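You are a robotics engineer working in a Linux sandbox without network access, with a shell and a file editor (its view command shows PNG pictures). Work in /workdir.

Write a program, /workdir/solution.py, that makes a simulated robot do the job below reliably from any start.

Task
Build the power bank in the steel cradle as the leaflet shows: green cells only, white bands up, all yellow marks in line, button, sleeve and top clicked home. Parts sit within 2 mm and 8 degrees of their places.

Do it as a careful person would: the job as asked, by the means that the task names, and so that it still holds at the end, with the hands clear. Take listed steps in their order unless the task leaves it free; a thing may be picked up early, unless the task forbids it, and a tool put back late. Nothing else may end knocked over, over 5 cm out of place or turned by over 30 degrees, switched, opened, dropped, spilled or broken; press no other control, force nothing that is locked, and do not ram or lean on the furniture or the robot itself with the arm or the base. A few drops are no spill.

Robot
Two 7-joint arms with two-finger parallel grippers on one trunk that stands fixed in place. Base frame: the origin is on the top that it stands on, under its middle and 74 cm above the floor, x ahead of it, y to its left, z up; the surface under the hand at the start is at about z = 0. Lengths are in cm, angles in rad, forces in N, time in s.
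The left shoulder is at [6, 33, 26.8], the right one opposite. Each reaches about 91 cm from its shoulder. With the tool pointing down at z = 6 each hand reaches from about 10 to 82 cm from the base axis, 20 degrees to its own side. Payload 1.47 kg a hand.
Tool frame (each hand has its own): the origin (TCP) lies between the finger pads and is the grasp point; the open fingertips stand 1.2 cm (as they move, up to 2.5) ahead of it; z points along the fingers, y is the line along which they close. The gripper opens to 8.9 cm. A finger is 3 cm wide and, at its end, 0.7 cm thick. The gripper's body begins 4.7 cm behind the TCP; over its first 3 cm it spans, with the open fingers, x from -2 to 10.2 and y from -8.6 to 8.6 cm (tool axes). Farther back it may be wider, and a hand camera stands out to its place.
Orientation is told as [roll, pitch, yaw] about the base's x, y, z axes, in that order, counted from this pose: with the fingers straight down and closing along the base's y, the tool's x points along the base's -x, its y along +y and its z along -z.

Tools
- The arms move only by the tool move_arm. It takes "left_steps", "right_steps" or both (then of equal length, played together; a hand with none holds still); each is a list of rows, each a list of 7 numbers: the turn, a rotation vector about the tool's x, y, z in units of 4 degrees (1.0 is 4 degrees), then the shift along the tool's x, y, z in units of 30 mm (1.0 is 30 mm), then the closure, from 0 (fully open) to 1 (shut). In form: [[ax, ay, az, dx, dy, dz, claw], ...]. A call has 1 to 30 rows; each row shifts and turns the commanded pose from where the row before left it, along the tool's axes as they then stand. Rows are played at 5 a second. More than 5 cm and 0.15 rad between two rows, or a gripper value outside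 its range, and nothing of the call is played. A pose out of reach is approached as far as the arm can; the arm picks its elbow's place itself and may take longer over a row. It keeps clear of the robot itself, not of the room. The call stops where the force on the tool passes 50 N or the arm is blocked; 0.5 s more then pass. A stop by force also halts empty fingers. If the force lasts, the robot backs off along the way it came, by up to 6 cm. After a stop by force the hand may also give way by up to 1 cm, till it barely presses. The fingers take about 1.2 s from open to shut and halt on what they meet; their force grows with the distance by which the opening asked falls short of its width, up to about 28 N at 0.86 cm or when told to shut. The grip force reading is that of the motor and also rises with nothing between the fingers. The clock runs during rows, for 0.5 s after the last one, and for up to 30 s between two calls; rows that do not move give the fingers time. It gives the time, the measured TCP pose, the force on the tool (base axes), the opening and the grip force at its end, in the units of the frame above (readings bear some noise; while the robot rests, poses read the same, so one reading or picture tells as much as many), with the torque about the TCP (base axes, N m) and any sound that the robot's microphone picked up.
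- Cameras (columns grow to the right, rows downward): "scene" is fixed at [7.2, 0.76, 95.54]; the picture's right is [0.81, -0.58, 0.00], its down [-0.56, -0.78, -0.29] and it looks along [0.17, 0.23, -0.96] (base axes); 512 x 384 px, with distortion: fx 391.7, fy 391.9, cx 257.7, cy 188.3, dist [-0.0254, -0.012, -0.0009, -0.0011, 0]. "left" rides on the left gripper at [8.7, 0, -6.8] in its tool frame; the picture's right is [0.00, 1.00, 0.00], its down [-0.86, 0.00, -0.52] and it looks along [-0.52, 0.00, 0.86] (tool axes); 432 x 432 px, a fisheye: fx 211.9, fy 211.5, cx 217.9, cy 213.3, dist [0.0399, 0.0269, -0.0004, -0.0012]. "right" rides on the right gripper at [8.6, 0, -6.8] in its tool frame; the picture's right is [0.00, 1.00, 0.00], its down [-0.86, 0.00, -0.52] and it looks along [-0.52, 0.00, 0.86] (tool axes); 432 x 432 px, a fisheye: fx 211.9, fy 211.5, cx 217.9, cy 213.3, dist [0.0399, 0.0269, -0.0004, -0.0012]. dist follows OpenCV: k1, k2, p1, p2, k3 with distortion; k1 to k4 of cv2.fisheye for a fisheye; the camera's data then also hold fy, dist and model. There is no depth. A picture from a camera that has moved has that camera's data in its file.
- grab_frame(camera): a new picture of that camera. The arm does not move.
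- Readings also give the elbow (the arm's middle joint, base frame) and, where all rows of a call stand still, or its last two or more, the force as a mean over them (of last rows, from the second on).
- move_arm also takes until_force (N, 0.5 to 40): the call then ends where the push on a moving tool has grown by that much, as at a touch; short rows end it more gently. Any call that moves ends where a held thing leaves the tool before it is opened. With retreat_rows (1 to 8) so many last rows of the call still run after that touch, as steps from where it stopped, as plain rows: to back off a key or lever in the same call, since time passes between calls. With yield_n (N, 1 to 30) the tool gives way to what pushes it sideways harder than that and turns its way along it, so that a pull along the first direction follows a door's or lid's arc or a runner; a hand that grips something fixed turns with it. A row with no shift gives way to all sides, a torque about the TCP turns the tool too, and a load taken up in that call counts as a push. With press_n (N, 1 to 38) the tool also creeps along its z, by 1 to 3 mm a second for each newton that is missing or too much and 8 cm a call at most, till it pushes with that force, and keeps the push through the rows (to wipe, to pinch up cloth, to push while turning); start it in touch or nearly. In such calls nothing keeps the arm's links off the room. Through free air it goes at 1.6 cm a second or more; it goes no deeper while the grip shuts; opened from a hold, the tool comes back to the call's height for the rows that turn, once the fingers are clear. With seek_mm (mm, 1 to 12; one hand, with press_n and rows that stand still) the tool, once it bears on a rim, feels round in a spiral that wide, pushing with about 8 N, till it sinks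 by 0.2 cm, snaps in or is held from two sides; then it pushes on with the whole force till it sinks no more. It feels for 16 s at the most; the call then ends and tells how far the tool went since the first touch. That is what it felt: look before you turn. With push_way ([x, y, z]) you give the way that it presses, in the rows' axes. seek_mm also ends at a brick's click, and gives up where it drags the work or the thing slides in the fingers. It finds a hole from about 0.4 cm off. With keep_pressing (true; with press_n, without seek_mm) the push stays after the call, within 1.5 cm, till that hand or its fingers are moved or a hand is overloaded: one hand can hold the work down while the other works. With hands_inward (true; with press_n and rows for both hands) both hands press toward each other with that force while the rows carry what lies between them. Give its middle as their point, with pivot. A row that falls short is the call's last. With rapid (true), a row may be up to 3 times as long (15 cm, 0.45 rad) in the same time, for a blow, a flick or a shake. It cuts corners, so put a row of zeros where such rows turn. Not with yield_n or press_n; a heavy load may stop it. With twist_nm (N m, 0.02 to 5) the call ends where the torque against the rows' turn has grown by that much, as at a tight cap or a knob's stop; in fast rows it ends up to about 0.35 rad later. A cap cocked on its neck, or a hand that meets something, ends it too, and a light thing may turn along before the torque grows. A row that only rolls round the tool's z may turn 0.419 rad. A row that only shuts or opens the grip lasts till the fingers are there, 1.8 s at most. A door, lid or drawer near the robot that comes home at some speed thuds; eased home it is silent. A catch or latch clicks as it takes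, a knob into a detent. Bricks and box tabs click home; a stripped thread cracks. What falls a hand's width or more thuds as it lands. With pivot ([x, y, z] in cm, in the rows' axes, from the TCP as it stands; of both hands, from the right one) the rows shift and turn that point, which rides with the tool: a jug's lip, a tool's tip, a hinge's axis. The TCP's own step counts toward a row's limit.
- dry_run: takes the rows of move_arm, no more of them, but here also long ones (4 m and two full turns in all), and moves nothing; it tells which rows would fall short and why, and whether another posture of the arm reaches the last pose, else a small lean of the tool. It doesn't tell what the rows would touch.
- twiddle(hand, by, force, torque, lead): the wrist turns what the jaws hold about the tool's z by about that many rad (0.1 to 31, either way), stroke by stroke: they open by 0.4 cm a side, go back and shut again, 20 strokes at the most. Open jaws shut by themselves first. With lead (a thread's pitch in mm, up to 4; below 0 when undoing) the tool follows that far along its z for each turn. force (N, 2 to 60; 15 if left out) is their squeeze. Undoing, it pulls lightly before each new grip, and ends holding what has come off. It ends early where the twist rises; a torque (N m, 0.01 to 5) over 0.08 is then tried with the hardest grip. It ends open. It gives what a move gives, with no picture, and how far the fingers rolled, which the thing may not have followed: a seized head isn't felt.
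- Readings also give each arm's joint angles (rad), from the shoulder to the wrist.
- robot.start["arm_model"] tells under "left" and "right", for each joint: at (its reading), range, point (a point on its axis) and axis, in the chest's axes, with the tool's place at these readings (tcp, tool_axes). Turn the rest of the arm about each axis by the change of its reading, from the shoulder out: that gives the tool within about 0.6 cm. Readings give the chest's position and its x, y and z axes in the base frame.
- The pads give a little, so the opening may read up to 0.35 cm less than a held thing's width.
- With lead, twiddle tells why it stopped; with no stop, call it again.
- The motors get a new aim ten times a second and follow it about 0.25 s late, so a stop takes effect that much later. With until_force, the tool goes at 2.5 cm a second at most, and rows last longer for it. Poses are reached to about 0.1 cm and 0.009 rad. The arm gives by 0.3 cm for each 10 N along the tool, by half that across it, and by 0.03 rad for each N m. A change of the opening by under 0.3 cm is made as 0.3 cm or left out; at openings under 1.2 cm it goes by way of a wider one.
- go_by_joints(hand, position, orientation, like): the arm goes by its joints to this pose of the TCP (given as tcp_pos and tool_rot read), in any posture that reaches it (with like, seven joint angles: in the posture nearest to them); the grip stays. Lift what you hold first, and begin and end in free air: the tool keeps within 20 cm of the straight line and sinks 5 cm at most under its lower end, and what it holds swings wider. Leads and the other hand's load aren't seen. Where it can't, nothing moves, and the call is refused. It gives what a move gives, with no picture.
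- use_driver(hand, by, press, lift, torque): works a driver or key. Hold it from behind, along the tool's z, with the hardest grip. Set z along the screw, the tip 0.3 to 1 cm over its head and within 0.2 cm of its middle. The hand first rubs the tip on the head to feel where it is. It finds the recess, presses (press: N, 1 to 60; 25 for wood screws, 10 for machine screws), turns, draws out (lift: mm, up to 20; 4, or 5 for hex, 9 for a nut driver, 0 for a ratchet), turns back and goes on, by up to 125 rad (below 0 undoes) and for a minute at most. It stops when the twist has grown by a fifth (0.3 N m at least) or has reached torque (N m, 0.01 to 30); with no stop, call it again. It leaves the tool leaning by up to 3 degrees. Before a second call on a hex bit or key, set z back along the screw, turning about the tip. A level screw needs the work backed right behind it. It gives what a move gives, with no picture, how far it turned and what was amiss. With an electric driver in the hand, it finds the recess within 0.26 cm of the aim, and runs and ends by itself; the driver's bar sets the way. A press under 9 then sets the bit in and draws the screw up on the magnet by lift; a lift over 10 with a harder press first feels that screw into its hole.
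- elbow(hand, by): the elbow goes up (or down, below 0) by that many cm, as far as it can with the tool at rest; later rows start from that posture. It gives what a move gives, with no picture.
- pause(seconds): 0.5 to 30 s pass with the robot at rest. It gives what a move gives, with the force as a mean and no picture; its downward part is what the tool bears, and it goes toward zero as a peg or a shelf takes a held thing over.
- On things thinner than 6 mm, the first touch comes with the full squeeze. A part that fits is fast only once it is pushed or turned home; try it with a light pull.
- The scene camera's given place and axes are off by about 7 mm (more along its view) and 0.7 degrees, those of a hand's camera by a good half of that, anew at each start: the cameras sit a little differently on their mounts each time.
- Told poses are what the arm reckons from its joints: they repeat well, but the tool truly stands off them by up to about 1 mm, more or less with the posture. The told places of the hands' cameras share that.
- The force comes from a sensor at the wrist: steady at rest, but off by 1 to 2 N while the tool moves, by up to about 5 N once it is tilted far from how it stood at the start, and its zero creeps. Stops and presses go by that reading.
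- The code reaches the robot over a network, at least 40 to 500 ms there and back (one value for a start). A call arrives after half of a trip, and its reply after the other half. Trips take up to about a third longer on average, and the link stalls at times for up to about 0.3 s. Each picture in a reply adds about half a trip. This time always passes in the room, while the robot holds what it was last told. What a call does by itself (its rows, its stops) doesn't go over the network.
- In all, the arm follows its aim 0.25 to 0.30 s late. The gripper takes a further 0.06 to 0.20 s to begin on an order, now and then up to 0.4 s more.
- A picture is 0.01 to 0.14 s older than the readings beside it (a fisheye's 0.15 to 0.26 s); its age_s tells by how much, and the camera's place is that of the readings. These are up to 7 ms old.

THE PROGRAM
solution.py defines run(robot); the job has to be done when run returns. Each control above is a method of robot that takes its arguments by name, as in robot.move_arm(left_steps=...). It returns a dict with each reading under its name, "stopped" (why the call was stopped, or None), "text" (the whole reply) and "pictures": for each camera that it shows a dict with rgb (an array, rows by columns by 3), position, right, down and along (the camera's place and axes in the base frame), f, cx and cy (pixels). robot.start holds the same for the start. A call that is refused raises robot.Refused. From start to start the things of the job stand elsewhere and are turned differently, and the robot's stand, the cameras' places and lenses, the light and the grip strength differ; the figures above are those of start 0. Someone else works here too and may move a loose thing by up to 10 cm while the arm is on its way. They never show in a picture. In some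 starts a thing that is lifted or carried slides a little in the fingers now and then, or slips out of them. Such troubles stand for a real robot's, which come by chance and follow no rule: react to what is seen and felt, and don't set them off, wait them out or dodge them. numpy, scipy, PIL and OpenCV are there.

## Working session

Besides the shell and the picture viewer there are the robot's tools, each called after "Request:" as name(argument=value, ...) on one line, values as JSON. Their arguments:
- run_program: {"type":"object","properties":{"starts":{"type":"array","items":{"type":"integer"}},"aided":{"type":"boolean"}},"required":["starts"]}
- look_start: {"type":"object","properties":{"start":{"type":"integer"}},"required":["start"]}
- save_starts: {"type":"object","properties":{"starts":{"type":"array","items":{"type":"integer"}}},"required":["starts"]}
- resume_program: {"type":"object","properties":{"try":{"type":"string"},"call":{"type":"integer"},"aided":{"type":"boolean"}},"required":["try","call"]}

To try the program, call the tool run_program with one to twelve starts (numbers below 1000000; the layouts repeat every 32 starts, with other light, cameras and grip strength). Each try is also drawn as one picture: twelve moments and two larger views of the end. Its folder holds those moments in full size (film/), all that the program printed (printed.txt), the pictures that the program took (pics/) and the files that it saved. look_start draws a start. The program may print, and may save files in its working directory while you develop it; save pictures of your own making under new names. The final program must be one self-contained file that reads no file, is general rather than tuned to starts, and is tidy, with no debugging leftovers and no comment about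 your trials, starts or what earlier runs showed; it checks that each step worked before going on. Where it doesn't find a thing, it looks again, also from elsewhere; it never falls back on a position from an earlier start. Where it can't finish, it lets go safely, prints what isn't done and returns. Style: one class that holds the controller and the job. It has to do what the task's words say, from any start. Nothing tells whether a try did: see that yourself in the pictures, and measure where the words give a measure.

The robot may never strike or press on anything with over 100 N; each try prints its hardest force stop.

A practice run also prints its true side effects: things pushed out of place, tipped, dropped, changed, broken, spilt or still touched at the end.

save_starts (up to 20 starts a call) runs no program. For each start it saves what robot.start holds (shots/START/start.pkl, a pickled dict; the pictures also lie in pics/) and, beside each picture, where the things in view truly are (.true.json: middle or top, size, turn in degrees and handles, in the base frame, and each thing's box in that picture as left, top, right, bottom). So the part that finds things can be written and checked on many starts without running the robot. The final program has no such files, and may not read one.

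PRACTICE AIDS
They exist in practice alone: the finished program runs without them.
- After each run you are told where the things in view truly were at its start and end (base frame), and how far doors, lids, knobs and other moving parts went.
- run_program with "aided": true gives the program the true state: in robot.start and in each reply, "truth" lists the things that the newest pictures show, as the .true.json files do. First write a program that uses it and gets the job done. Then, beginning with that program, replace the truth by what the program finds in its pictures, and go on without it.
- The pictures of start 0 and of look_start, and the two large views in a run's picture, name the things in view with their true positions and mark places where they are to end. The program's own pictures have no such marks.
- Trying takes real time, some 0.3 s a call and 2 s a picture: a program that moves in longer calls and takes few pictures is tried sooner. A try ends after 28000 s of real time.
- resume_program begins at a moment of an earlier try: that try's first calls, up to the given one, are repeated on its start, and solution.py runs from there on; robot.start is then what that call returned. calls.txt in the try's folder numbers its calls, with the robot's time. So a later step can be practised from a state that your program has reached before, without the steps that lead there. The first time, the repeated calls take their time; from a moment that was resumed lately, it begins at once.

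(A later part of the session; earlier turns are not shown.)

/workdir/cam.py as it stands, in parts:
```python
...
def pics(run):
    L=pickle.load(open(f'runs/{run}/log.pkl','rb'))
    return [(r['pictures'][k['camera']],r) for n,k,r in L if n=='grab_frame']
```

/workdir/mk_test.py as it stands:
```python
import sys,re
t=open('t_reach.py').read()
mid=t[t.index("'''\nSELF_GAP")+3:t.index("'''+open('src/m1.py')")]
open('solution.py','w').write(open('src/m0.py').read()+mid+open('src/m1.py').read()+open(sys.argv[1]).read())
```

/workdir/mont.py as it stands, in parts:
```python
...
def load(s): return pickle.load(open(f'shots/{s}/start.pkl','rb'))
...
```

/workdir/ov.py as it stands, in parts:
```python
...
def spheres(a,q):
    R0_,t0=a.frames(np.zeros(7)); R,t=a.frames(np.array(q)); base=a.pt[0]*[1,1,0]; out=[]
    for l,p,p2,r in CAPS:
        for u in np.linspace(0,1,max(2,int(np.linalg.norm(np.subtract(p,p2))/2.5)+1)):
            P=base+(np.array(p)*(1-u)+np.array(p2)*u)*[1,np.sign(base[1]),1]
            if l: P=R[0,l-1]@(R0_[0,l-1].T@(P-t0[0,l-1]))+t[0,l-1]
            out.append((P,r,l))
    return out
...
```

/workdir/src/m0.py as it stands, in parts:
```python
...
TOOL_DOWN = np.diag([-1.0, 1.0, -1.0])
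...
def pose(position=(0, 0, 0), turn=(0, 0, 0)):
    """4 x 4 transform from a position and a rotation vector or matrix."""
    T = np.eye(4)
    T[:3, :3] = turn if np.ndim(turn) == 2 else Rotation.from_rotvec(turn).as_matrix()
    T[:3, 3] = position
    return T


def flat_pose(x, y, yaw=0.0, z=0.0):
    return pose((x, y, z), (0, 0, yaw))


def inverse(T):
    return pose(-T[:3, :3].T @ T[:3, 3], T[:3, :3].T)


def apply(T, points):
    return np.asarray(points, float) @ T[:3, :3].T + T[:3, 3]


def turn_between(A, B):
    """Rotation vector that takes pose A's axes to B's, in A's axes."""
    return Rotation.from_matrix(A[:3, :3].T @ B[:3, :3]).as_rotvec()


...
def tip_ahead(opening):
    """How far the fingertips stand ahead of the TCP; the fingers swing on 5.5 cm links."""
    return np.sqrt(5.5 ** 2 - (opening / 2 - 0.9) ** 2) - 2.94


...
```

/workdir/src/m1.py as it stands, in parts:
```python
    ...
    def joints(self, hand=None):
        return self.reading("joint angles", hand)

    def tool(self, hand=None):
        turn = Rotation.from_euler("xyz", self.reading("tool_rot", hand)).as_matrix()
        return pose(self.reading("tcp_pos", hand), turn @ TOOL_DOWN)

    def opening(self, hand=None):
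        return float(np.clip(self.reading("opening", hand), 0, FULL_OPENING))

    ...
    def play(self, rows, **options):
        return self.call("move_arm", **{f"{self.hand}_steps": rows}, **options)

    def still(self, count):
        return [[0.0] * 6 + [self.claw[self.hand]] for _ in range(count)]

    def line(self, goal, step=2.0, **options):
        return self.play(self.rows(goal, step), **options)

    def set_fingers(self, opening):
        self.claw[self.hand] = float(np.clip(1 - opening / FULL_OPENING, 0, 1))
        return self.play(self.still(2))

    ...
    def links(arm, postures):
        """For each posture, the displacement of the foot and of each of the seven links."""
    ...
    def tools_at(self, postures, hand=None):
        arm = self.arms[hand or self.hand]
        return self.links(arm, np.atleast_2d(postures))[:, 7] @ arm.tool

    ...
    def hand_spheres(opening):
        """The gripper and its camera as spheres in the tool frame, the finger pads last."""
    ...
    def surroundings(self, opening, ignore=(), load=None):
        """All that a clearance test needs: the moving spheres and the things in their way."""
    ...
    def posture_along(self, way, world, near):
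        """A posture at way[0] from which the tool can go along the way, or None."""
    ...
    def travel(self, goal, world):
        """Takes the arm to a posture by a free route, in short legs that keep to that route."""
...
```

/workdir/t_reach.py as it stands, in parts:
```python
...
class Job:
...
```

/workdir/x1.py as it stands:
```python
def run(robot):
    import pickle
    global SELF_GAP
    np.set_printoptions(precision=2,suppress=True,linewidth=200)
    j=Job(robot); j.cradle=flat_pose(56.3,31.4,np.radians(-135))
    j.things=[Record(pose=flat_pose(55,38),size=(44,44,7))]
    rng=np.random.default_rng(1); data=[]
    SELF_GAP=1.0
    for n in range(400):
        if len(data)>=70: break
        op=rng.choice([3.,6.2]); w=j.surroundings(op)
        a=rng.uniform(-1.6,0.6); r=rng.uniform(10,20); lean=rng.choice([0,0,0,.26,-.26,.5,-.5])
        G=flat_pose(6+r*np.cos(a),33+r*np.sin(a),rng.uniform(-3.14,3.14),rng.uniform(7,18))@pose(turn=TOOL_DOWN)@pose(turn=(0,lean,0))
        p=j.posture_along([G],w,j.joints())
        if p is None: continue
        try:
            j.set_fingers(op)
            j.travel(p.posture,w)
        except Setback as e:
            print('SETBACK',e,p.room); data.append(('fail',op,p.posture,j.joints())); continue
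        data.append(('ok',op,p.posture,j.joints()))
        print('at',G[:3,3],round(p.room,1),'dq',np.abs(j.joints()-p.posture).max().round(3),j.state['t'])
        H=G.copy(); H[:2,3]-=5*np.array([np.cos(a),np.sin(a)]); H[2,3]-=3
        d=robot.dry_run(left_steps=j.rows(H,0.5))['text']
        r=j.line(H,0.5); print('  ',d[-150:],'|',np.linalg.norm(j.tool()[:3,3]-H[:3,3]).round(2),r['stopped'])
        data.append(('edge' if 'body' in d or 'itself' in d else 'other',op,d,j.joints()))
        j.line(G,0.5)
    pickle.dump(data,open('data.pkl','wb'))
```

Request:
run_program(starts=[10])

```text
start 10: the program ran to its end; ended at 412 s after 241 calls; force stops 0; side effects: none; picture: runs/006_start10/film.png
truly, at the start (base frame, cm): black cell shell middle [55.9, 45.8, 1.8], turned -178.0 degrees; green cell middle [41.4, 30.9, 3.3], turned 135.0 degrees; green cell middle [40.2, 45.5, 3.3], turned -60.0 degrees; green cell middle [47.9, 34.5, 3.3], turned 114.0 degrees; green cell middle [36.5, 37.0, 3.3], turned -124.0 degrees; white contact cap middle [46.7, 43.3, 0.8], turned 113.0 degrees; blue charge board middle [46.8, 26.5, 0.8], turned -90.0 degrees; orange button middle [43.9, 32.9, 0.6], turned -35.0 degrees; teal sleeve middle [68.5, 42.1, 2.7], turned -11.0 degrees; black top cap middle [42.2, 52.9, 0.6], turned 119.0 degrees; wiring chart middle [38.9, -27.6, 14.0], turned -135.0 degrees; bench supply middle [27.6, -16.3, 4.0], turned -135.0 degrees; phone tester middle [18.1, -25.9, 4.7], turned -135.0 degrees; bench meter middle [37.2, -6.8, 4.0], turned -135.0 degrees; red test plug middle [17.5, -9.6, 0.6], turned -135.0 degrees; blue test plug middle [20.9, -6.2, 0.6], turned -135.0 degrees
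truly, at the end (base frame, cm): black cell shell middle [55.9, 45.8, 1.8], turned -178.0 degrees; green cell middle [41.4, 30.9, 3.3], turned 135.0 degrees; green cell middle [40.2, 45.5, 3.3], turned -60.0 degrees; green cell middle [47.9, 34.5, 3.3], turned 114.0 degrees; green cell middle [36.5, 37.0, 3.3], turned -124.0 degrees; white contact cap middle [46.7, 43.3, 0.8], turned 113.0 degrees; blue charge board middle [46.8, 26.5, 0.8], turned -90.0 degrees; orange button middle [43.9, 32.9, 0.6], turned -35.0 degrees; teal sleeve middle [68.5, 42.1, 2.7], turned -11.0 degrees; black top cap middle [42.2, 52.9, 0.6], turned 119.0 degrees; wiring chart middle [38.9, -27.6, 14.0], turned -135.0 degrees; bench supply middle [27.6, -16.3, 4.0], turned -135.0 degrees; short yellow lead middle [28.6, 16.6, 0.3]; phone tester middle [18.1, -25.9, 4.7], turned -135.0 degrees; wooden cell stand middle [41.1, 21.1, 1.1], turned -135.0 degrees; rusty cell middle [44.1, 18.1, 3.8], turned -135.0 degrees
r posture reaches the last pose from here) | 4.38 None
at [19.9  41.42 12.74] 1.9 dq 0.052 251.3
    by 0.7 cm and 0.0 rad; no clear posture reaches the last pose from here; it does with the tool turned by [0.087, 0.244, 0.0] rad about the base axes) | 2.23 None
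at [20.47 20.06 17.87] 3.3 dq 0.057 264.8
   every row is in reach | 0.05 None
at [17.34 21.13 11.2 ] 2.3 dq 0.012 275.7
    by 0.4 cm and 0.0 rad; no clear posture reaches the last pose from here; it does with the tool turned by [0.0, 0.244, 0.087] rad about the base axes) | 0.8 None
at [ 6.11 18.06 10.14] 1.6 dq 0.004 291.7
    5, 6, 7, 8, 9, 10, 11, 12 (row 2: the arm would meet the robot's body; short by 0.5 cm and 0.0 rad; no clear posture reaches the last pose from here) | 5.43 None
SETBACK the robot refused a move (it found no way there; nothing moved) 1.5147131004613534
SETBACK the robot refused a move (it found no way there; nothing moved) 3.111962165247906
at [19.15 20.83 16.47] 3.5 dq 0.006 306.9
   every row is in reach | 0.07 None
at [19.38 40.63 12.82] 2.9 dq 0.089 318.2
    5, 6, 7, 8, 9, 10, 11, 12 (row 5: the arm would meet the robot's body; short by 0.5 cm and 0.0 rad; no clear posture reaches the last pose from here) | 3.89 None
SETBACK the robot refused a move (it found no way there; nothing moved) 1.7068012260573862
at [19.26 27.1  17.5 ] 1.8 dq 0.006 336.5
   t by 0.5 cm and 0.0 rad; no clear posture reaches the last pose from here; it does with the tool turned by [0.14, 0.506, 0.0] rad about the base axes) | 3.45 None
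SETBACK the robot refused a move (it found no way there; nothing moved) 0.5549986919056691
SETBACK the robot refused a move (it found no way there; nothing moved) 0.07337773356688615
SETBACK the robot refused a move (it found no way there; nothing moved) 1.1810305865243604
at [15.81 23.88 11.61] 3.5 dq 0.032 374.0
    5, 6, 7, 8, 9, 10, 11, 12 (row 5: the arm would meet the robot's body; short by 0.5 cm and 0.0 rad; no clear posture reaches the last pose from here) | 3.86 None
at [20.69 39.89  8.24] 3.2 dq 0.043 382.8
   by 0.5 cm and 0.0 rad; no clear posture reaches the last pose from here; it does with the tool turned by [-0.175, 0.192, 0.0] rad about the base axes) | 2.42 None
at [ 8.82 16.93  7.35] 3.6 dq 0.02 396.8
   y 0.5 cm and 0.0 rad; no clear posture reaches the last pose from here; it does with the tool turned by [0.384, 0.332, -0.14] rad about the base axes) | 3.22 None
at [24.99 35.5  14.62] 4.0 dq 0.025 405.5
   every row is in reach | 0.14 None
```

```bash
cd /workdir; cat > t_self.py <<'EOF'
from t_reach import *
D=pickle.load(open(sys.argv[1],'rb'))
j=Job(Record(start=pickle.load(open('shots/10/start.pkl','rb'))))
arm=j.arms['left']
def pairs(q,op):
    L=j.links(arm,q[None])[0]; T=L[7]@arm.tool
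    body,pads=j.hand_spheres(op); g=np.vstack([body,pads])
    C=np.vstack([[apply(L[i],s[:3]) for i,s in zip(arm.link,arm.spheres)],apply(T,g[:,:3])]); R=np.r_[arm.spheres[:,3],g[:,3]]
    lk=np.r_[arm.link,np.where(g[:,0]>1.9,8,7)]
    G=np.linalg.norm(C[:,None]-C,axis=2)-R[:,None]-R
    out=[]
    for a in range(9):
        for b in range(a+3,9):
            if (a,b) in ((5,8),(4,7),(4,8)) or a<4: out.append((round(float(G[lk==a][:,lk==b].min()),1),a,b))
    return sorted(out)[:3]
for k,op,x,q in D:
    if k=='edge': print(k,q,pairs(q,op))
for k,op,x,q in D:
    if k=='fail': print(k,x,pairs(x,op),'from',q,pairs(q,op)[0])
print(sorted([pairs(q,op)[0] for k,op,x,q in D if k in('ok','other')])[:20])
EOF
python3 t_self.py runs/006_start10/data.pkl; grep SETB runs/006_start10/printed.txt | cut -c1-60 | sort | uniq -c
```

```text
edge [ 1.22 -0.98  0.33  3.11  0.16  1.23  2.58] [(1.5, 0, 8), (4.2, 2, 5), (4.6, 1, 8)]
edge [ 0.95 -0.79  0.11  2.95 -2.88 -0.75  2.61] [(1.5, 1, 6), (1.9, 0, 6), (2.4, 2, 6)]
edge [ 2.23 -0.83 -0.62  2.82  2.65 -1.1  -2.35] [(4.7, 0, 6), (4.9, 1, 6), (5.2, 0, 7)]
edge [ 1.73 -0.63 -0.83  2.76  2.57 -0.92  0.89] [(1.1, 0, 8), (3.8, 1, 8), (8.1, 0, 6)]
edge [ 2.08 -0.61 -1.01  2.85  2.77 -0.77 -1.63] [(2.4, 0, 7), (4.8, 0, 6), (5.5, 1, 6)]
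edge [ 2.22 -0.64 -0.54  2.82  2.75 -0.93  1.26] [(1.4, 0, 8), (3.2, 1, 8), (4.5, 0, 7)]
edge [ 1.88 -0.49 -0.54  2.83  2.6  -1.    2.6 ] [(2.2, 0, 7), (4.5, 1, 7), (5.5, 0, 6)]
edge [ 2.45 -1.31 -0.93  2.99  2.24 -1.4  -2.92] [(1.6, 0, 7), (4.3, 1, 7), (4.5, 0, 5)]
edge [ 0.95 -1.37 -0.9   3.05  2.24 -1.17  0.03] [(2.2, 0, 7), (2.9, 0, 5), (3.1, 1, 5)]
edge [ 2.73 -1.01 -1.58  2.75  2.31 -1.24 -2.05] [(2.8, 0, 7), (8.1, 0, 6), (8.7, 0, 3)]
edge [ 2.21 -0.99 -0.74  2.83 -0.49  1.71 -2.85] [(2.1, 0, 8), (2.3, 1, 8), (4.3, 0, 7)]
edge [ 0.23 -0.68  0.64  2.97  0.35  1.29  2.85] [(0.7, 0, 8), (2.9, 1, 8), (3.5, 2, 8)]
edge [ 1.65 -0.34  0.39  2.83  2.95 -0.7  -1.16] [(2.3, 0, 7), (5.3, 1, 6), (5.4, 0, 6)]
edge [ 0.86 -0.94 -0.81  2.92  2.41 -1.1   2.4 ] [(2.1, 0, 7), (4.4, 1, 7), (4.7, 0, 6)]
edge [ 0.26 -1.57  0.13  3.1   0.13  1.6  -0.01] [(3.9, 0, 6), (4.0, 1, 6), (4.2, 0, 7)]
edge [ 2.28 -1.16 -0.85  3.04  2.33 -1.23 -1.74] [(2.8, 0, 6), (3.0, 1, 6), (3.7, 0, 7)]
edge [ 1.14 -1.02 -1.07  3.06  2.11 -1.07 -1.35] [(2.1, 0, 5), (2.3, 1, 5), (3.8, 0, 6)]
edge [ 2.   -0.56 -0.83  2.96  2.79 -0.51  2.26] [(2.3, 0, 7), (3.2, 0, 6), (3.4, 1, 6)]
fail [ 2.31 -1.68 -0.25  3.11 -0.69  1.98  2.06] [(1.9, 0, 7), (2.1, 1, 7), (3.1, 0, 6)] from [ 1.21 -0.96  0.33  3.1   0.16  1.22  2.58] (1.8, 0, 8)
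fail [ 1.02 -1.29  0.2   3.04 -0.24  1.63  2.08] [(2.1, 0, 7), (2.6, 1, 7), (4.9, 0, 6)] from [ 1.21 -0.96  0.33  3.1   0.16  1.22  2.58] (1.8, 0, 8)
fail [ 1.69 -0.05  0.78  2.87  2.57 -0.71  2.72] [(2.7, 0, 7), (3.5, 2, 5), (4.8, 2, 6)] from [ 1.81 -0.76  0.76  3.03 -1.14 -0.5   2.62] (2.6, 2, 5)
fail [ 0.36 -1.59 -0.85  2.96 -0.61  1.63  1.88] [(5.7, 0, 7), (6.4, 1, 7), (7.1, 2, 5)] from [ 1.74 -0.73  0.42  3.01 -0.98 -0.11  2.45] (5.5, 1, 6)
fail [ 1.57 -1.39 -0.62  2.97 -0.78  1.73  2.39] [(5.2, 0, 7), (6.9, 1, 7), (7.0, 2, 5)] from [ 2.86 -0.88  0.06  2.44  2.5  -0.95  0.52] (8.7, 0, 3)
fail [ 1.9  -1.01 -1.13  3.01  2.21 -1.3  -2.67] [(1.8, 0, 7), (4.0, 0, 5), (4.1, 0, 6)] from [ 2.33 -0.95 -0.77  2.93  2.4  -1.23 -1.66] (4.3, 0, 6)
fail [ 1.72 -0.78 -0.57  2.77  2.81 -0.87 -0.37] [(5.2, 0, 8), (6.0, 0, 7), (6.2, 1, 7)] from [ 1.36 -0.62 -0.61  2.68  2.81 -0.92  1.13] (4.8, 0, 8)
fail [ 1.04 -0.89 -0.73  2.99  2.49 -1.01  0.14] [(1.6, 0, 7), (2.7, 0, 6), (2.9, 1, 6)] from [ 0.95 -0.43 -0.61  2.52  2.17 -0.61  0.07] (8.7, 0, 3)
fail [ 1.78 -0.95 -0.81  3.01  2.39 -1.04 -1.5 ] [(3.0, 0, 6), (3.1, 0, 7), (3.2, 1, 6)] from [ 2.25 -0.84 -0.48  2.78  2.2  -1.18 -0.92] (8.7, 0, 3)
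fail [ 2.5  -0.82 -0.59  2.86  2.66 -1.06 -2.31] [(3.7, 0, 6), (3.9, 1, 6), (4.5, 0, 7)] from [ 2.25 -0.84 -0.48  2.78  2.2  -1.18 -0.92] (8.7, 0, 3)
fail [ 0.88 -0.6  -1.36  2.85  2.95 -0.62  1.42] [(2.5, 0, 7), (4.4, 0, 6), (5.7, 1, 6)] from [ 1.27 -0.6  -0.79  2.77  2.96 -0.55  0.53] (5.4, 0, 8)
fail [ 2.24 -0.38 -0.79  2.85  2.52 -0.86 -0.35] [(4.3, 0, 7), (6.3, 0, 6), (6.7, 1, 6)] from [ 1.28 -0.59 -0.79  2.77  2.96 -0.55  0.53] (5.5, 0, 8)
fail [ 1.06 -1.35  0.67  3.05  0.46  1.59 -0.91] [(2.9, 2, 7), (3.0, 2, 5), (3.1, 1, 7)] from [ 0.55 -0.87  0.23  3.03  0.73  0.88 -0.79] (4.4, 0, 5)
fail [ 1.3  -0.66 -0.18  2.87  3.   -0.93  2.75] [(1.6, 0, 7), (2.0, 1, 7), (2.1, 0, 6)] from [ 0.88 -0.67 -0.14  2.95  2.49 -0.64  2.46] (4.8, 0, 6)
fail [ 0.91 -1.26 -0.4   3.01  2.52 -1.24 -2.08] [(1.1, 0, 6), (1.3, 1, 6), (2.2, 0, 7)] from [ 0.77 -1.11 -0.02  2.44  2.9  -1.13 -0.62] (8.7, 0, 3)
fail [ 0.88 -1.08  0.66  3.07  0.64  1.14 -0.63] [(2.6, 2, 5), (3.5, 1, 5), (3.7, 0, 5)] from [ 0.65 -1.02  0.17  2.85  0.96  0.74 -0.64] (8.1, 0, 5)
[(1.1, 0, 8), (1.8, 0, 8), (2.2, 0, 7), (2.6, 0, 7), (2.8, 0, 7), (2.8, 0, 7), (2.9, 1, 6), (3.0, 0, 7), (3.1, 0, 8), (3.2, 0, 8), (3.3, 0, 5), (3.3, 0, 8), (3.5, 0, 7), (3.5, 0, 7), (3.7, 0, 8), (3.7, 2, 8), (3.9, 0, 7), (4.0, 0, 7), (4.1, 0, 7), (4.4, 0, 6)]
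      1 SETBACK the arm took another posture than the one asked for 
     15 SETBACK the robot refused a move (it found no way there; not
```

```bash
cd /workdir; python3 - <<'EOF'
s=open('x1.py').read()
s=s.replace("SELF_GAP=1.0","""SELF_GAP=2.5
    legs=[]; oc=j.call
    def call(c,**k):
        q=j.joints()
        try: r=oc(c,**k)
        except robot.Refused as e:
            legs.append((q,np.array(k['like']),None,j.opening())); raise
        if c=='go_by_joints': legs.append((q,np.array(k['like']),j.joints(),j.opening()))
        return r
    j.call=call""").replace("len(data)>=70","len(data)>=120").replace("range(400)","range(900)").replace("default_rng(1)","default_rng(2)")
s+="    pickle.dump(legs,open('legs.pkl','wb'))\n    print('\\n'*1500)\n"
open('x1.py','w').write(s)
EOF
python3 mk_test.py x1.py
```

```text
(no output)
```

Request:
run_program(starts=[10])

```text
start 10: the program ran to its end; ended at 739 s after 419 calls; force stops 0; side effects: none; picture: runs/007_start10/film.png
truly, at the start (base frame, cm): black cell shell middle [55.9, 45.8, 1.8], turned -178.0 degrees; green cell middle [41.4, 30.9, 3.3], turned 135.0 degrees; green cell middle [40.2, 45.5, 3.3], turned -60.0 degrees; green cell middle [47.9, 34.5, 3.3], turned 114.0 degrees; green cell middle [36.5, 37.0, 3.3], turned -124.0 degrees; white contact cap middle [46.7, 43.3, 0.8], turned 113.0 degrees; blue charge board middle [46.8, 26.5, 0.8], turned -90.0 degrees; orange button middle [43.9, 32.9, 0.6], turned -35.0 degrees; teal sleeve middle [68.5, 42.1, 2.7], turned -11.0 degrees; black top cap middle [42.2, 52.9, 0.6], turned 119.0 degrees; wiring chart middle [38.9, -27.6, 14.0], turned -135.0 degrees; bench supply middle [27.6, -16.3, 4.0], turned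 -135.0 degrees; phone tester middle [18.1, -25.9, 4.7], turned -135.0 degrees; bench meter middle [37.2, -6.8, 4.0], turned -135.0 degrees; red test plug middle [17.5, -9.6, 0.6], turned -135.0 degrees; blue test plug middle [20.9, -6.2, 0.6], turned -135.0 degrees
truly, at the end (base frame, cm): black cell shell middle [55.9, 45.8, 1.8], turned -178.0 degrees; green cell middle [41.4, 30.9, 3.3], turned 135.0 degrees; green cell middle [40.2, 45.5, 3.3], turned -60.0 degrees; green cell middle [47.9, 34.5, 3.3], turned 114.0 degrees; green cell middle [36.5, 37.0, 3.3], turned -124.0 degrees; white contact cap middle [46.7, 43.3, 0.8], turned 113.0 degrees; blue charge board middle [46.8, 26.5, 0.8], turned -90.0 degrees; orange button middle [43.9, 32.9, 0.6], turned -35.0 degrees; teal sleeve middle [68.5, 42.1, 2.7], turned -11.0 degrees; black top cap middle [42.2, 52.9, 0.6], turned 119.0 degrees; wiring chart middle [38.9, -27.6, 14.0], turned -135.0 degrees; bench supply middle [27.6, -16.3, 4.0], turned -135.0 degrees; phone tester middle [18.1, -25.9, 4.7], turned -135.0 degrees; short yellow lead middle [28.6, 16.6, 0.3]; bench meter middle [37.2, -6.8, 4.0], turned -135.0 degrees; wooden cell stand middle [41.1, 21.1, 1.1], turned -135.0 degrees
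12 (row 3: the arm would meet the robot's body; short by 0.4 cm and 0.0 rad; no clear posture reaches the last pose from here) | 4.79 None
at [22.15 37.   13.32] 4.0 dq 0.035 654.0
   every row is in reach | 0.08 None
at [ 6.09 14.08  8.94] 0.7 dq 0.125 676.6
    8, 9, 10, 11, 12 (row 8: joint 2, 4 at its end (1 is at the shoulder); short by 0.4 cm and 0.0 rad; another posture of the arm reaches the last pose) | 2.3 None
at [24.69 28.09 17.17] 3.3 dq 0.087 687.4
   every row is in reach | 0.26 None
SETBACK the arm took another posture than the one asked for 1.5871720887735883
at [ 9.27 15.18 10.17] 2.2 dq 0.053 706.4
    by 0.5 cm and 0.0 rad; no clear posture reaches the last pose from here; it does with the tool turned by [0.227, 0.122, 0.0] rad about the base axes) | 2.21 None
at [20.54 39.75  8.7 ] 3.6 dq 0.018 732.7
   by 0.5 cm and 0.0 rad; no clear posture reaches the last pose from here; it does with the tool turned by [-0.122, 0.227, 0.0] rad about the base axes) | 2.16 None
```

```bash
cd /workdir; cat >> t_self.py <<'EOF'
legs=pickle.load(open(sys.argv[1].replace('data','legs'),'rb'))
oks=[]
for a,b,c,op in legs:
    g=min(pairs(q,op)[0] for q in np.linspace(a,b,8))
    if c is None or np.abs(c-b).max()>0.15: print('BAD',a,b,c,g,j.tools_at(a)[0,:3,3],j.tools_at(b)[0,:3,3],j.tools_at(b)[0,2,2].round(2))
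    else: oks.append(g)
print(len(oks),sorted(oks)[:40])
EOF
python3 t_self.py runs/007_start10/data.pkl | grep -v ^fail | cut -c1-250
```

```text
edge [ 1.64 -1.78 -0.85  3.16 -0.85  1.77  2.23] [(1.9, 0, 7), (2.8, 0, 6), (3.0, 1, 6)]
edge [ 0.99 -0.6  -0.22  2.94 -2.95 -0.72  1.72] [(2.0, 0, 7), (2.1, 0, 6), (2.3, 1, 6)]
edge [-0.67 -0.3  -0.41  2.9  -2.89 -0.58 -1.96] [(3.0, 0, 7), (4.4, 0, 6), (4.6, 1, 6)]
edge [-0.43  0.17  0.33  2.7  -2.82 -0.73 -2.85] [(2.6, 0, 7), (7.5, 2, 6), (7.6, 0, 6)]
edge [-0.89 -0.52  0.36  2.82 -2.9  -0.83  1.45] [(2.1, 0, 7), (2.5, 1, 7), (2.7, 2, 7)]
edge [-0.16 -0.53  0.41  2.91 -2.84 -0.74  2.25] [(1.3, 1, 6), (1.3, 2, 6), (2.7, 2, 7)]
edge [ 0.58 -0.3   0.48  2.89 -2.88 -0.53 -1.62] [(2.0, 0, 7), (2.5, 2, 6), (2.6, 1, 6)]
edge [ 0.92 -0.12 -0.23  2.73 -2.83 -0.97  0.39] [(1.6, 0, 7), (2.0, 2, 8), (2.3, 1, 8)]
edge [ 1.3   0.47 -2.01  2.68 -2.73 -0.98 -0.63] [(0.2, 0, 8), (2.2, 1, 8), (7.4, 0, 7)]
edge [ 2.25 -0.04 -2.13  2.67 -2.92 -0.93 -2.88] [(2.8, 0, 7), (7.7, 1, 7), (7.8, 0, 6)]
edge [ 2.75  0.69 -2.09  2.58 -2.72 -1.18 -1.06] [(2.7, 0, 8), (2.9, 1, 8), (7.7, 0, 7)]
edge [ 2.62 -1.14 -0.47  2.97 -0.55  1.78 -0.2 ] [(2.1, 0, 7), (4.2, 1, 7), (6.1, 0, 6)]
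edge [ 1.23 -1.65 -0.04  3.15 -0.04  1.64 -0.85] [(1.5, 0, 7), (2.0, 1, 7), (2.9, 0, 6)]
edge [ 0.58 -0.97 -0.59  2.95 -0.38  1.61  0.29] [(2.4, 0, 7), (7.0, 1, 7), (7.3, 2, 5)]
edge [-0.16 -1.34 -1.    3.12 -0.48  1.34 -1.6 ] [(2.9, 0, 7), (4.6, 0, 6), (4.7, 2, 5)]
edge [ 1.16 -1.6  -0.61  3.11 -0.61  1.63 -1.2 ] [(2.4, 0, 7), (4.4, 1, 7), (4.5, 0, 6)]
edge [ 1.79 -0.94 -1.01  3.02  2.2  -1.01 -0.02] [(3.0, 0, 7), (3.6, 0, 5), (3.8, 1, 5)]
edge [ 2.3  -0.7  -0.87  2.93  2.42 -0.84 -0.69] [(2.2, 0, 7), (5.2, 0, 6), (5.5, 1, 6)]
edge [ 1.33 -0.92 -0.87  3.01  2.34 -1.    2.19] [(2.5, 0, 7), (2.9, 0, 8), (3.5, 0, 6)]
edge [ 1.09 -0.96 -0.92  3.06  2.27 -1.01 -2.48] [(2.4, 0, 7), (2.9, 0, 5), (3.1, 0, 6)]
edge [ 1.64 -0.18 -0.82  2.68  2.93 -0.86  0.04] [(0.8, 0, 8), (3.5, 1, 8), (6.4, 0, 7)]
edge [ 1.68 -0.51 -0.52  2.88  2.78 -0.75 -0.98] [(2.6, 0, 7), (4.3, 0, 6), (4.5, 1, 6)]
edge [ 2.12 -1.03 -0.72  2.91  2.49 -1.21  2.61] [(2.1, 0, 7), (2.5, 1, 7), (3.8, 0, 6)]
edge [ 1.46 -1.27 -1.13  2.88  2.32 -1.27  1.99] [(2.3, 0, 8), (3.4, 0, 7), (4.6, 1, 8)]
edge [ 1.28 -0.58 -0.11  3.07 -0.27  1.13  2.92] [(2.1, 0, 8), (2.8, 0, 7), (5.4, 2, 5)]
edge [ 1.01 -1.66  0.41  3.16  0.41  1.64  1.67] [(1.7, 0, 7), (1.8, 1, 7), (2.3, 2, 7)]
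edge [ 1.02 -1.32  0.33  3.09  0.24  1.61 -0.33] [(3.3, 0, 7), (3.4, 1, 7), (3.7, 2, 7)]
edge [-0.31 -1.89 -0.81  3.12 -0.38  1.65  2.13] [(2.1, 0, 7), (2.3, 1, 7), (3.8, 0, 6)]
edge [ 1.71 -0.84 -0.77  2.99  2.46 -0.96 -1.57] [(3.1, 0, 6), (3.1, 0, 7), (3.3, 1, 6)]
edge [ 1.89 -0.45 -0.43  3.03  2.41 -0.99 -0.41] [(1.9, 0, 7), (2.5, 0, 6), (2.7, 1, 6)]
edge [ 1.79 -0.95 -1.41  2.7   2.56 -1.13 -1.77] [(3.6, 0, 7), (8.3, 0, 6), (8.4, 1, 7)]
edge [ 2.24 -0.45 -0.8   2.81  2.64 -0.72  1.08] [(1.6, 0, 8), (6.7, 1, 8), (7.4, 0, 6)]
edge [ 0.89 -0.44 -0.54  2.94  2.76 -0.63  2.85] [(2.3, 0, 7), (3.6, 0, 6), (3.8, 1, 6)]
edge [ 2.06 -1.04 -0.83  2.91  2.39 -1.21 -0.17] [(2.0, 0, 7), (4.1, 1, 7), (5.0, 0, 6)]
edge [ 1.41 -1.21 -0.85  2.99  2.33 -1.31 -0.59] [(2.5, 0, 7), (3.6, 1, 7), (3.8, 0, 6)]
edge [ 2.21 -1.29 -1.1   3.01 -0.86  1.5  -2.21] [(1.5, 0, 8), (5.5, 1, 8), (6.3, 2, 5)]
edge [ 1.03 -0.89 -0.97  3.04  2.23 -0.95 -1.74] [(3.2, 0, 5), (3.4, 1, 5), (3.9, 0, 6)]
[(1.1, 0, 8), (1.5, 2, 6), (1.7, 0, 8), (1.7, 0, 8), (1.7, 2, 6), (1.8, 0, 8), (2.0, 0, 7), (2.0, 0, 7), (2.1, 0, 7), (2.3, 0, 6), (2.3, 0, 6), (2.5, 0, 7), (2.6, 0, 7), (2.7, 0, 7), (2.7, 0, 7), (2.9, 0, 6), (3.0, 0, 8), (3.1, 0, 7), (3.1, 0, 8), (3
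BAD [-0.36  0.16  0.37  2.59 -2.8  -0.83 -2.74] [-0.59 -0.08  0.42  2.61 -2.82 -0.78 -1.24] [-0.37 -0.08  0.22  2.61 -2.84 -0.78 -1.22] (6.0, 0, 7) [20.28 23.96  8.14] [25.02 29.46 10.14] -0.97
BAD [ 2.21 -0.96 -0.84  2.72  2.44 -1.26  2.53] [ 2.16 -0.4  -0.48  3.04  2.3  -0.91  2.7 ] None (3.3, 0, 6) [18.76 21.3  17.08] [20.23 24.48 10.41] -0.88
BAD [ 1.86 -0.98 -1.03  2.81  2.56 -1.16 -1.81] [ 1.93 -1.03 -0.66  2.94  2.54 -1.2  -1.83] None (2.6, 0, 6) [15.79 26.94 12.82] [15.46 26.5  14.13] -1.0
BAD [ 2.15 -1.73 -0.71  2.41 -1.02  2.26 -0.74] [ 2.42 -1.85 -0.58  1.86 -1.05  2.36 -0.77] [ 1.92 -1.33 -1.02  1.94 -0.69  1.84 -1.18] (8.0, 0, 3) [32.95 24.66 25.95] [42.32 24.56 31.21] -0.91
176 [(1.4, 0, 7), (2.2, 0, 7), (2.5, 0, 7), (2.5, 0, 7), (2.6, 0, 5), (2.6, 0, 5), (2.6, 0, 5), (2.7, 0, 7), (2.7, 0, 7), (2.7, 0, 7), (2.7, 0, 7), (2.7, 0, 7), (2.7, 0, 8), (2.8, 0, 7), (2.8, 0, 7), (2.8, 0, 8), (2.9, 0, 7), (2.9, 0, 8), (2.9, 0, 8)
```

```bash
cd /workdir; cat > x2.py <<'EOF'

def run(robot):
    import pickle
    global SELF_GAP
    SELF_GAP=3.3
    np.set_printoptions(precision=2,suppress=True,linewidth=200)
    j=Job(robot); pics=[]
    tr=robot.start['truth']
    mk=lambda t:Record(name=t['name'],size=t['size'],pose=flat_pose(*t['centre'][:2],np.radians(t['yaw'])))
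    N=['black cell shell','green cell','white contact cap','blue charge board','orange button','teal sleeve','black top cap']
    parts=sorted([mk(t) for t in tr if t['name'] in N],key=lambda t:N.index(t.name))
    j.cradle=flat_pose(56.29,31.38,np.radians(-135))
    cr=Record(name='cr',size=(9.6,9.6,2.4),pose=j.cradle); st=Record(name='st',size=(5,5,2.4),pose=j.cradle)
    j.things=parts+[cr,st]
    def extra(r): return [l for l in r['text'].split('\n') if not l.startswith(('left_','right_','t:','chest','left joints'))]
    def show(tag,r): print(tag,'t',r['t'],'pos',apply(inverse(j.cradle),r['left_tcp_pos']),'F',r['left_ft_force'],'op',r['left_opening'],r['left_grip_force'],extra(r))
    def snap(tag):
        r=j.call('grab_frame',camera='left'); pics.append((tag,r['pictures']['left'],j.tool(),j.opening(),r['truth'])); return r['truth']
    def settle(G):
        for i in range(3):
            j.line(G); e=j.tool()[:3,3]-G[:3,3]; a=turn_between(G,j.tool())
            print('   settle',e,a*100)
            if np.abs(e).max()<0.03 and np.abs(a).max()<0.003: break
    spec={N[0]:(5,(0,0),1.6,[0,90,180,270],1.6),N[1]:(1.8,(0,0),5.2,range(0,360,30),2),N[2]:(4.5,(0,0),.15,[0,90,180,270],8),N[3]:(2.7,(-.36,.93),.6,[90,270],9),
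          N[4]:(1.2,(0,0),.15,range(0,360,30),9.6),N[5]:(5,(0,0),3.4,[0,90,180,270],4.4),N[6]:(5,(0,0),.15,[0,90,180,270],9.2)}
    slots=[(1.05,1.05),(-1.05,-1.05),(1.05,-1.05),(-1.05,1.05)]; nc=0
    for t in parts:
        wd,c,tz,yaws,z0=spec[t.name]; op=wd+1.4; best=None
        off=1.0 if t.name==N[4] else 0
        local=lambda y:flat_pose(*c,np.radians(y),tz)@pose(turn=TOOL_DOWN)@pose((off,0,-tip_ahead(wd)))
        w=j.surroundings(op,[t])
        for y in yaws:
            G=t.pose@local(y); r=j.posture_along([G@pose((0,0,-h)) for h in (7,5,3,1.5,0)],w,j.joints())
            if r and (best is None or r.cost<best[0].cost): best=(r,y,G)
        r,y,G=best; print('==',t.name,y)
        j.set_fingers(op); j.travel(r.posture,j.surroundings(op)); snap(t.name+' pre')
        j.line(G@pose((0,0,-1))); settle(G); show('close',j.set_fingers(0)); snap(t.name+' grip')
        show('lift',j.line(G@pose((0,0,-7)))); snap(t.name+' lift')
        j.things=[x for x in j.things if x is not t]
        if t.name==N[1]: P=j.cradle@flat_pose(*slots[nc],0,z0)@local(135 if nc<2 else 45); nc+=1
        elif t.name==N[4]: P=j.cradle@flat_pose(0,-.7,0,z0)@local(90)
        else: P=j.cradle@flat_pose(0,0,0,z0)@local(y)
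        load=np.array([[0,0,tip_ahead(wd)+tz-2,2.5]]); w=j.surroundings(wd,load=load)
        h0=8.5 if t.name in (N[1],N[5]) else 4
        H=P@pose((0,0,-h0)); r=j.posture_along([H],w,j.joints())
        j.travel(r.posture,w); snap(t.name+' hover')
        h1={N[0]:1.2,N[1]:3.5,N[5]:6.3}.get(t.name,1.5)
        if t.name==N[1] and nc>2: h1=7
        settle(P@pose((0,0,-h1))); snap(t.name+' low')
        end=P@pose((0,0,1.0 if not(t.name==N[1] and nc>2) else -1.6))
        r=j.line(end,0.15,until_force=5); show('down',r); print('   part z',apply(inverse(j.cradle),j.tool()[:3,3])[2]-tip_ahead(wd)-tz)
        if t.name in N[4:]:
            for f in (6,12,18,24,30):
                r=j.play(j.still(6),press_n=f); show('press %d'%f,r); print('   part z',apply(inverse(j.cradle),j.tool()[:3,3])[2]-tip_ahead(wd)-tz)
                if 'click' in r['text']: break
        snap(t.name+' down')
        show('open',j.set_fingers(wd+0.8)); j.line(j.tool()@pose((0,0,-6)))
        for x in snap(t.name+' done'):
            if x['name']==t.name and np.hypot(*(np.array(x['centre'][:2])-j.cradle[:2,3]))<6: print('   TRUE',apply(inverse(j.cradle),x['centre']),x['yaw'],x['tilt'],x['foot_top_z'])
        st.size=(5,5,z0+t.size[2])
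    pickle.dump(pics,open('pics.pkl','wb')); print('\n'*1500)
EOF
python3 mk_test.py x2.py
```

```text
(no output)
```

Request:
run_program(starts=[1], aided=true)

```text
start 1: the program ran to its end; ended at 291 s after 246 calls; force stops 0; side effects: none; picture: runs/008_start1/film.png
truly, at the start (base frame, cm): black cell shell middle [41.9, 46.0, 1.8], turned 92.0 degrees; green cell middle [49.8, 26.6, 3.3], turned 129.0 degrees; green cell middle [54.4, 44.5, 3.3], turned 40.0 degrees; green cell middle [48.1, 40.2, 3.3], turned 129.0 degrees; green cell middle [58.0, 21.0, 3.3], turned -137.0 degrees; white contact cap middle [68.9, 27.9, 0.8], turned -46.0 degrees; blue charge board middle [39.1, 32.9, 0.8], turned -72.0 degrees; orange button middle [49.3, 44.6, 0.6], turned -9.0 degrees; teal sleeve middle [56.7, 51.6, 2.7], turned 134.0 degrees; black top cap middle [71.0, 42.9, 0.6], turned 111.0 degrees; wiring chart middle [38.9, -27.6, 14.0], turned -135.0 degrees; phone tester middle [18.1, -25.9, 4.7], turned -135.0 degrees; bench supply middle [27.6, -16.3, 4.0], turned -135.0 degrees; bench meter middle [37.2, -6.8, 4.0], turned -135.0 degrees; steel cradle middle [56.3, 31.4, 1.2], turned -135.0 degrees; wooden cell stand middle [41.1, 21.1, 1.1], turned -135.0 degrees
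truly, at the end (base frame, cm): black cell shell middle [56.4, 31.4, 3.4], turned -135.0 degrees; white contact cap middle [56.3, 31.4, 8.5], turned -135.0 degrees; blue charge board middle [56.3, 31.4, 9.4], turned -135.0 degrees; orange button middle [55.7, 32.0, 9.8], turned 136.0 degrees; teal sleeve middle [56.4, 31.4, 6.9], turned -135.0 degrees; black top cap middle [56.4, 31.4, 9.7], turned -135.0 degrees; steel cradle middle [56.3, 31.4, 1.2], turned -135.0 degrees; rusty cell middle [44.1, 18.1, 3.8], turned -135.0 degrees; wiring chart middle [38.9, -27.6, 14.0], turned -135.0 degrees; wooden cell stand middle [41.1, 21.1, 1.1], turned -135.0 degrees; power bank leaflet middle [74.2, 13.7, 13.3], turned -135.0 degrees; yellow test plug middle [40.1, 13.1, 0.6], turned -135.0 degrees; phone tester middle [18.1, -25.9, 4.7], turned -135.0 degrees; bench supply middle [27.6, -16.3, 4.0], turned -135.0 degrees; short yellow lead middle [28.6, 16.6, 0.3]; bench meter middle [37.2, -6.8, 4.0], turned -135.0 degrees
 0.04] [-0.5  -0.3  -0.72]
   settle [-0.01  0.    0.01] [0.3  0.   0.28]
down t 278.1 pos [-0.04  0.01 12.36] F [-1.3, -0.8, 0.2] op 4.99 28.1 ["stopped in row 9 (left hand): the force on the tool changed by as much as was asked; the commanded pose now lies on the row's line, as far along as the tool got"]
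   part z 9.88787115323085
press 6 t 279.9 pos [ 0.01  0.04 12.13] F [-1.2, -1.1, 2.4] op 4.99 27.3 []
   part z 9.657871153230852
press 12 t 281.7 pos [ 0.05  0.08 12.  ] F [-4.9, -2.9, 12.0] op 4.99 27.6 ['heard: snap']
   part z 9.527871153230851
press 18 t 283.5 pos [ 0.03  0.08 11.99] F [-7.4, -3.9, 17.7] op 4.99 27.7 []
   part z 9.517871153230852
press 24 t 285.3 pos [-0.06  0.11 11.97] F [-10.0, -5.3, 23.9] op 4.99 28.0 []
   part z 9.497871153230852
press 30 t 287.1 pos [-0.14  0.06 11.64] F [-9.8, -4.5, 26.5] op 4.99 27.9 []
   part z 9.167871153230852
open t 289.3 pos [-0.12  0.05 11.67] F [-0.1, 0.1, -0.4] op 5.83 0.0 []
   TRUE [-0.09  0.06  9.7 ] -135.0 0 [9.1, 10.3]
```

```bash
cd /workdir; grep -v '^$' runs/008_start1/printed.txt | cut -c1-330 | awk '/settle/{n++; if(n>14) next} {print}'
```

```text
== black cell shell 180
   settle [ 0.02  0.05 -0.01] [-0.2   0.1   0.01]
   settle [ 0.01  0.04 -0.  ] [-0.2   0.1   0.01]
   settle [ 0.05 -0.06 -0.01] [0.7  0.   0.01]
close t 9.9 pos [ -0.11 -20.48   3.94] F [0.0, 0.1, 0.1] op 4.99 27.0 []
lift t 11.4 pos [ -0.17 -20.52  11.05] F [0.3, 0.0, -0.3] op 4.99 27.3 []
   settle [-0.02 -0.04 -0.06] [ 0.    0.2  -0.36]
   settle [-0.03  0.05  0.04] [0.2  0.1  0.54]
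   settle [0.11 0.   0.01] [-0.7  -0.3  -0.36]
down t 23.8 pos [-0.01  0.02  5.55] F [0.2, 0.0, 0.8] op 4.99 26.7 ["stopped in row 11 (left hand): the force on the tool changed by as much as was asked; the commanded pose now lies on the row's line, as far along as the tool got"]
   part z 1.6278711532308519
open t 25.1 pos [-0.01  0.03  5.55] F [-0.1, 0.0, 0.0] op 5.81 0.1 []
   TRUE [ 0.05 -0.08  3.4 ] -135.0 0 [1.6, 5.2]
== green cell 300
   settle [ 0.06 -0.05  0.09] [ 0.7  -0.2  -0.47]
   settle [-0.02  0.03 -0.05] [-0.2   0.5   0.33]
   settle [ 0.01  0.06 -0.04] [-0.   -0.3  -0.47]
close t 36.8 pos [ 7.92 -1.23  7.72] F [0.2, -0.1, 0.1] op 1.8 27.8 []
lift t 38.4 pos [ 8.04 -1.2  14.81] F [-0.2, -0.1, -0.6] op 1.8 27.8 []
   settle [-0.01 -0.09 -0.01] [0.  0.  0.5]
   settle [-0.06  0.07 -0.03] [ 0.   0.  -0.5]
   settle [ 0.07 -0.01  0.07] [0.  0.  0.5]
down t 49.7 pos [1.07 1.08 9.62] F [-0.3, 0.1, 0.6] op 1.8 28.1 ["stopped in row 28 (left hand): the force on the tool changed by as much as was asked; the commanded pose now lies on the row's line, as far along as the tool got"]
   part z 1.8599999999999985
open t 51.0 pos [1.07 1.08 9.62] F [-0.5, 0.3, 0.1] op 2.59 0.1 []
   TRUE [1.18 0.91 5.2 ] 60.0 0 [1.9, 8.4]
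== green cell 0
   settle [ 0.   -0.04  0.01] [-0.2   0.3  -0.19]
   settle [ 0.01 -0.03  0.  ] [-0.2   0.3  -0.19]
close t 61.8 pos [ -7.94 -10.66   7.79] F [-0.3, 0.3, -0.1] op 1.85 27.9 []
lift t 63.5 pos [ -8.   -10.64  14.69] F [0.1, 0.3, -0.5] op 1.85 27.7 []
down t 76.2 pos [-1.12 -1.03 10.05] F [-0.1, 0.5, 0.4] op 1.8 28.0 ["stopped in row 25 (left hand): the force on the tool changed by as much as was asked; the commanded pose now lies on the row's line, as far along as the tool got"]
   part z 2.29
open t 77.7 pos [-1.08 -1.05 10.18] F [0.2, 1.9, 2.7] op 2.57 0.1 []
   TRUE [0.97 0.98 5.2 ] 60.0 0 [1.9, 8.4]
   TRUE [-1.15 -1.14  5.2 ] 1.0 0 [1.9, 8.4]
== green cell 270
close t 89.9 pos [ -0.43 -12.03   7.79] F [-0.1, 0.1, -0.1] op 1.8 27.9 []
lift t 91.4 pos [ -0.41 -11.99  14.74] F [-0.3, 0.3, -0.8] op 1.8 27.8 []
down t 107.5 pos [ 1.1  -1.   11.41] F [0.0, -0.1, -0.8] op 1.8 27.8 []
   part z 3.6499999999999995
open t 109.0 pos [ 1.1  -1.01 11.38] F [-0.2, -0.1, -0.3] op 2.59 0.1 []
   TRUE [1.04 1.05 5.2 ] 60.0 0 [1.9, 8.4]
   TRUE [-1.08 -1.07  5.2 ] 1.0 0 [1.9, 8.4]
   TRUE [ 1.11 -1.    5.2 ] 0.0 0 [1.9, 8.4]
== green cell 30
close t 119.2 pos [6.04 8.51 7.77] F [-0.5, 0.0, -0.2] op 1.8 27.5 []
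lift t 120.7 pos [ 6.18  8.51 14.71] F [-0.1, 0.2, -0.7] op 1.8 28.1 []
down t 132.4 pos [-1.04  1.07 11.34] F [-0.8, 0.2, -0.7] op 1.8 27.5 []
   part z 3.579999999999999
open t 133.9 pos [-1.03  1.06 11.35] F [-0.6, 0.0, -0.1] op 2.59 0.1 []
   TRUE [1.04 1.05 5.2 ] 59.0 0 [1.9, 8.4]
   TRUE [-1.08 -1.07  5.2 ] 0.0 0 [1.9, 8.4]
   TRUE [ 1.11 -1.    5.2 ] 0.0 0 [1.9, 8.4]
   TRUE [-0.94  1.05  5.2 ] -121.0 0 [1.9, 8.4]
== white contact cap 0
close t 144.7 pos [-6.41 11.44  2.54] F [-0.3, 0.0, -0.2] op 4.44 27.2 []
lift t 146.2 pos [-6.44 11.36  9.55] F [-0.3, 0.1, -0.5] op 4.44 27.2 []
down t 155.6 pos [-0.06  0.07 10.28] F [-0.3, 0.1, 0.2] op 4.44 27.1 ["stopped in row 16 (left hand): the force on the tool changed by as much as was asked; the commanded pose now lies on the row's line, as far along as the tool got"]
   part z 7.738255444978632
open t 156.9 pos [ 0.06  0.01 10.29] F [-0.3, 0.1, -0.3] op 5.28 0.1 []
   TRUE [-0.02 -0.01  8.5 ] -135.0 0 [7.7, 9.3]
== blue charge board 270
close t 166.8 pos [ 10.05 -13.19   3.14] F [-0.5, 0.4, 0.1] op 2.59 28.5 []
lift t 168.3 pos [ 10.1  -13.12  10.14] F [-0.4, 0.0, -0.4] op 2.59 27.6 []
down t 177.7 pos [-0.37  0.85 11.78] F [-0.5, 0.1, 0.2] op 2.59 28.0 ["stopped in row 15 (left hand): the force on the tool changed by as much as was asked; the commanded pose now lies on the row's line, as far along as the tool got"]
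   part z 8.63844000306482
open t 179.2 pos [-0.37  0.85 11.78] F [-0.4, 0.0, -0.3] op 3.48 0.1 []
   TRUE [ 0.05 -0.08  9.5 ] -135.0 0 [8.7, 10.2]
== orange button 180
close t 190.9 pos [ -5.01 -13.45   2.7 ] F [-0.5, -0.1, 0.1] op 1.2 27.7 []
lift t 192.4 pos [ -4.96 -13.56   9.73] F [-0.5, 0.2, -0.3] op 1.2 28.0 []
down t 204.1 pos [ 0.   -1.75 12.03] F [-0.4, -0.1, 1.2] op 1.2 27.3 ["stopped in row 16 (left hand): the force on the tool changed by as much as was asked; the commanded pose now lies on the row's line, as far along as the tool got"]
   part z 9.328187912901607
press 6 t 205.9 pos [-0.08 -1.7  11.98] F [-0.8, -0.3, 5.4] op 1.2 27.7 []
   part z 9.278187912901608
press 12 t 207.7 pos [-0.13 -1.65 11.85] F [-1.7, -0.2, 12.7] op 1.2 27.4 ['heard: snap']
   part z 9.148187912901607
press 18 t 209.5 pos [-0.25 -1.62 11.82] F [-2.2, -0.4, 17.8] op 1.2 27.7 []
   part z 9.118187912901607
press 24 t 211.3 pos [-0.35 -1.54 11.61] F [-2.9, -0.5, 22.6] op 1.2 27.9 []
   part z 8.908187912901607
press 30 t 213.1 pos [-0.38 -1.51 11.3 ] F [-4.7, -1.8, 29.2] op 1.2 27.4 []
   part z 8.598187912901608
open t 215.6 pos [-0.31 -1.5  11.39] F [-1.3, -0.8, 0.5] op 1.97 0.1 []
   TRUE [ 0.05 -0.78  9.8 ] 136.0 0 [9.2, 10.3]
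== teal sleeve 180
close t 226.2 pos [-14.48 -14.03   5.71] F [-0.3, -0.3, 0.0] op 4.99 27.6 []
lift t 227.7 pos [-14.62 -13.99  12.67] F [-0.4, 0.3, -1.1] op 4.99 27.5 []
down t 245.6 pos [-0.01  0.04 10.05] F [-0.5, 0.0, 0.4] op 4.99 27.2 ["stopped in row 29 (left hand): the force on the tool changed by as much as was asked; the commanded pose now lies on the row's line, as far along as the tool got"]
   part z 4.327871153230852
press 6 t 247.4 pos [-0.01  0.06 10.04] F [-0.9, -0.1, 5.1] op 4.99 27.4 []
   part z 4.3178711532308505
press 12 t 249.2 pos [-0.04  0.08 10.02] F [-3.5, -0.8, 11.5] op 4.99 27.7 []
   part z 4.297871153230851
press 18 t 251.0 pos [-0.08  0.11  9.98] F [-8.2, -1.8, 19.4] op 4.99 27.1 []
   part z 4.257871153230852
press 24 t 252.8 pos [-0.07  0.11  9.77] F [-9.7, -2.1, 21.6] op 4.99 27.0 ['heard: snap']
   part z 4.047871153230851
press 30 t 254.6 pos [-0.28  0.09  9.  ] F [-6.1, -0.6, 23.7] op 4.99 27.8 []
   part z 3.2778711532308518
open t 256.9 pos [-0.23  0.06  9.02] F [-0.4, 0.1, -0.4] op 5.81 0.1 []
   TRUE [-0.02 -0.01  6.9 ] -135.0 0 [4.2, 9.6]
== black top cap 0
close t 268.2 pos [-18.65   2.26   2.49] F [-0.3, -0.1, -0.7] op 4.99 27.3 []
lift t 269.8 pos [-18.46   2.22   9.51] F [-0.2, -0.2, -0.7] op 4.99 26.7 []
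down t 278.1 pos [-0.04  0.01 12.36] F [-1.3, -0.8, 0.2] op 4.99 28.1 ["stopped in row 9 (left hand): the force on the tool changed by as much as was asked; the commanded pose now lies on the row's line, as far along as the tool got"]
   part z 9.88787115323085
press 6 t 279.9 pos [ 0.01  0.04 12.13] F [-1.2, -1.1, 2.4] op 4.99 27.3 []
   part z 9.657871153230852
press 12 t 281.7 pos [ 0.05  0.08 12.  ] F [-4.9, -2.9, 12.0] op 4.99 27.6 ['heard: snap']
   part z 9.527871153230851
press 18 t 283.5 pos [ 0.03  0.08 11.99] F [-7.4, -3.9, 17.7] op 4.99 27.7 []
   part z 9.517871153230852
press 24 t 285.3 pos [-0.06  0.11 11.97] F [-10.0, -5.3, 23.9] op 4.99 28.0 []
   part z 9.497871153230852
press 30 t 287.1 pos [-0.14  0.06 11.64] F [-9.8, -4.5, 26.5] op 4.99 27.9 []
   part z 9.167871153230852
open t 289.3 pos [-0.12  0.05 11.67] F [-0.1, 0.1, -0.4] op 5.83 0.0 []
   TRUE [-0.09  0.06  9.7 ] -135.0 0 [9.1, 10.3]
```

View /workdir/runs/008_start1/film.png

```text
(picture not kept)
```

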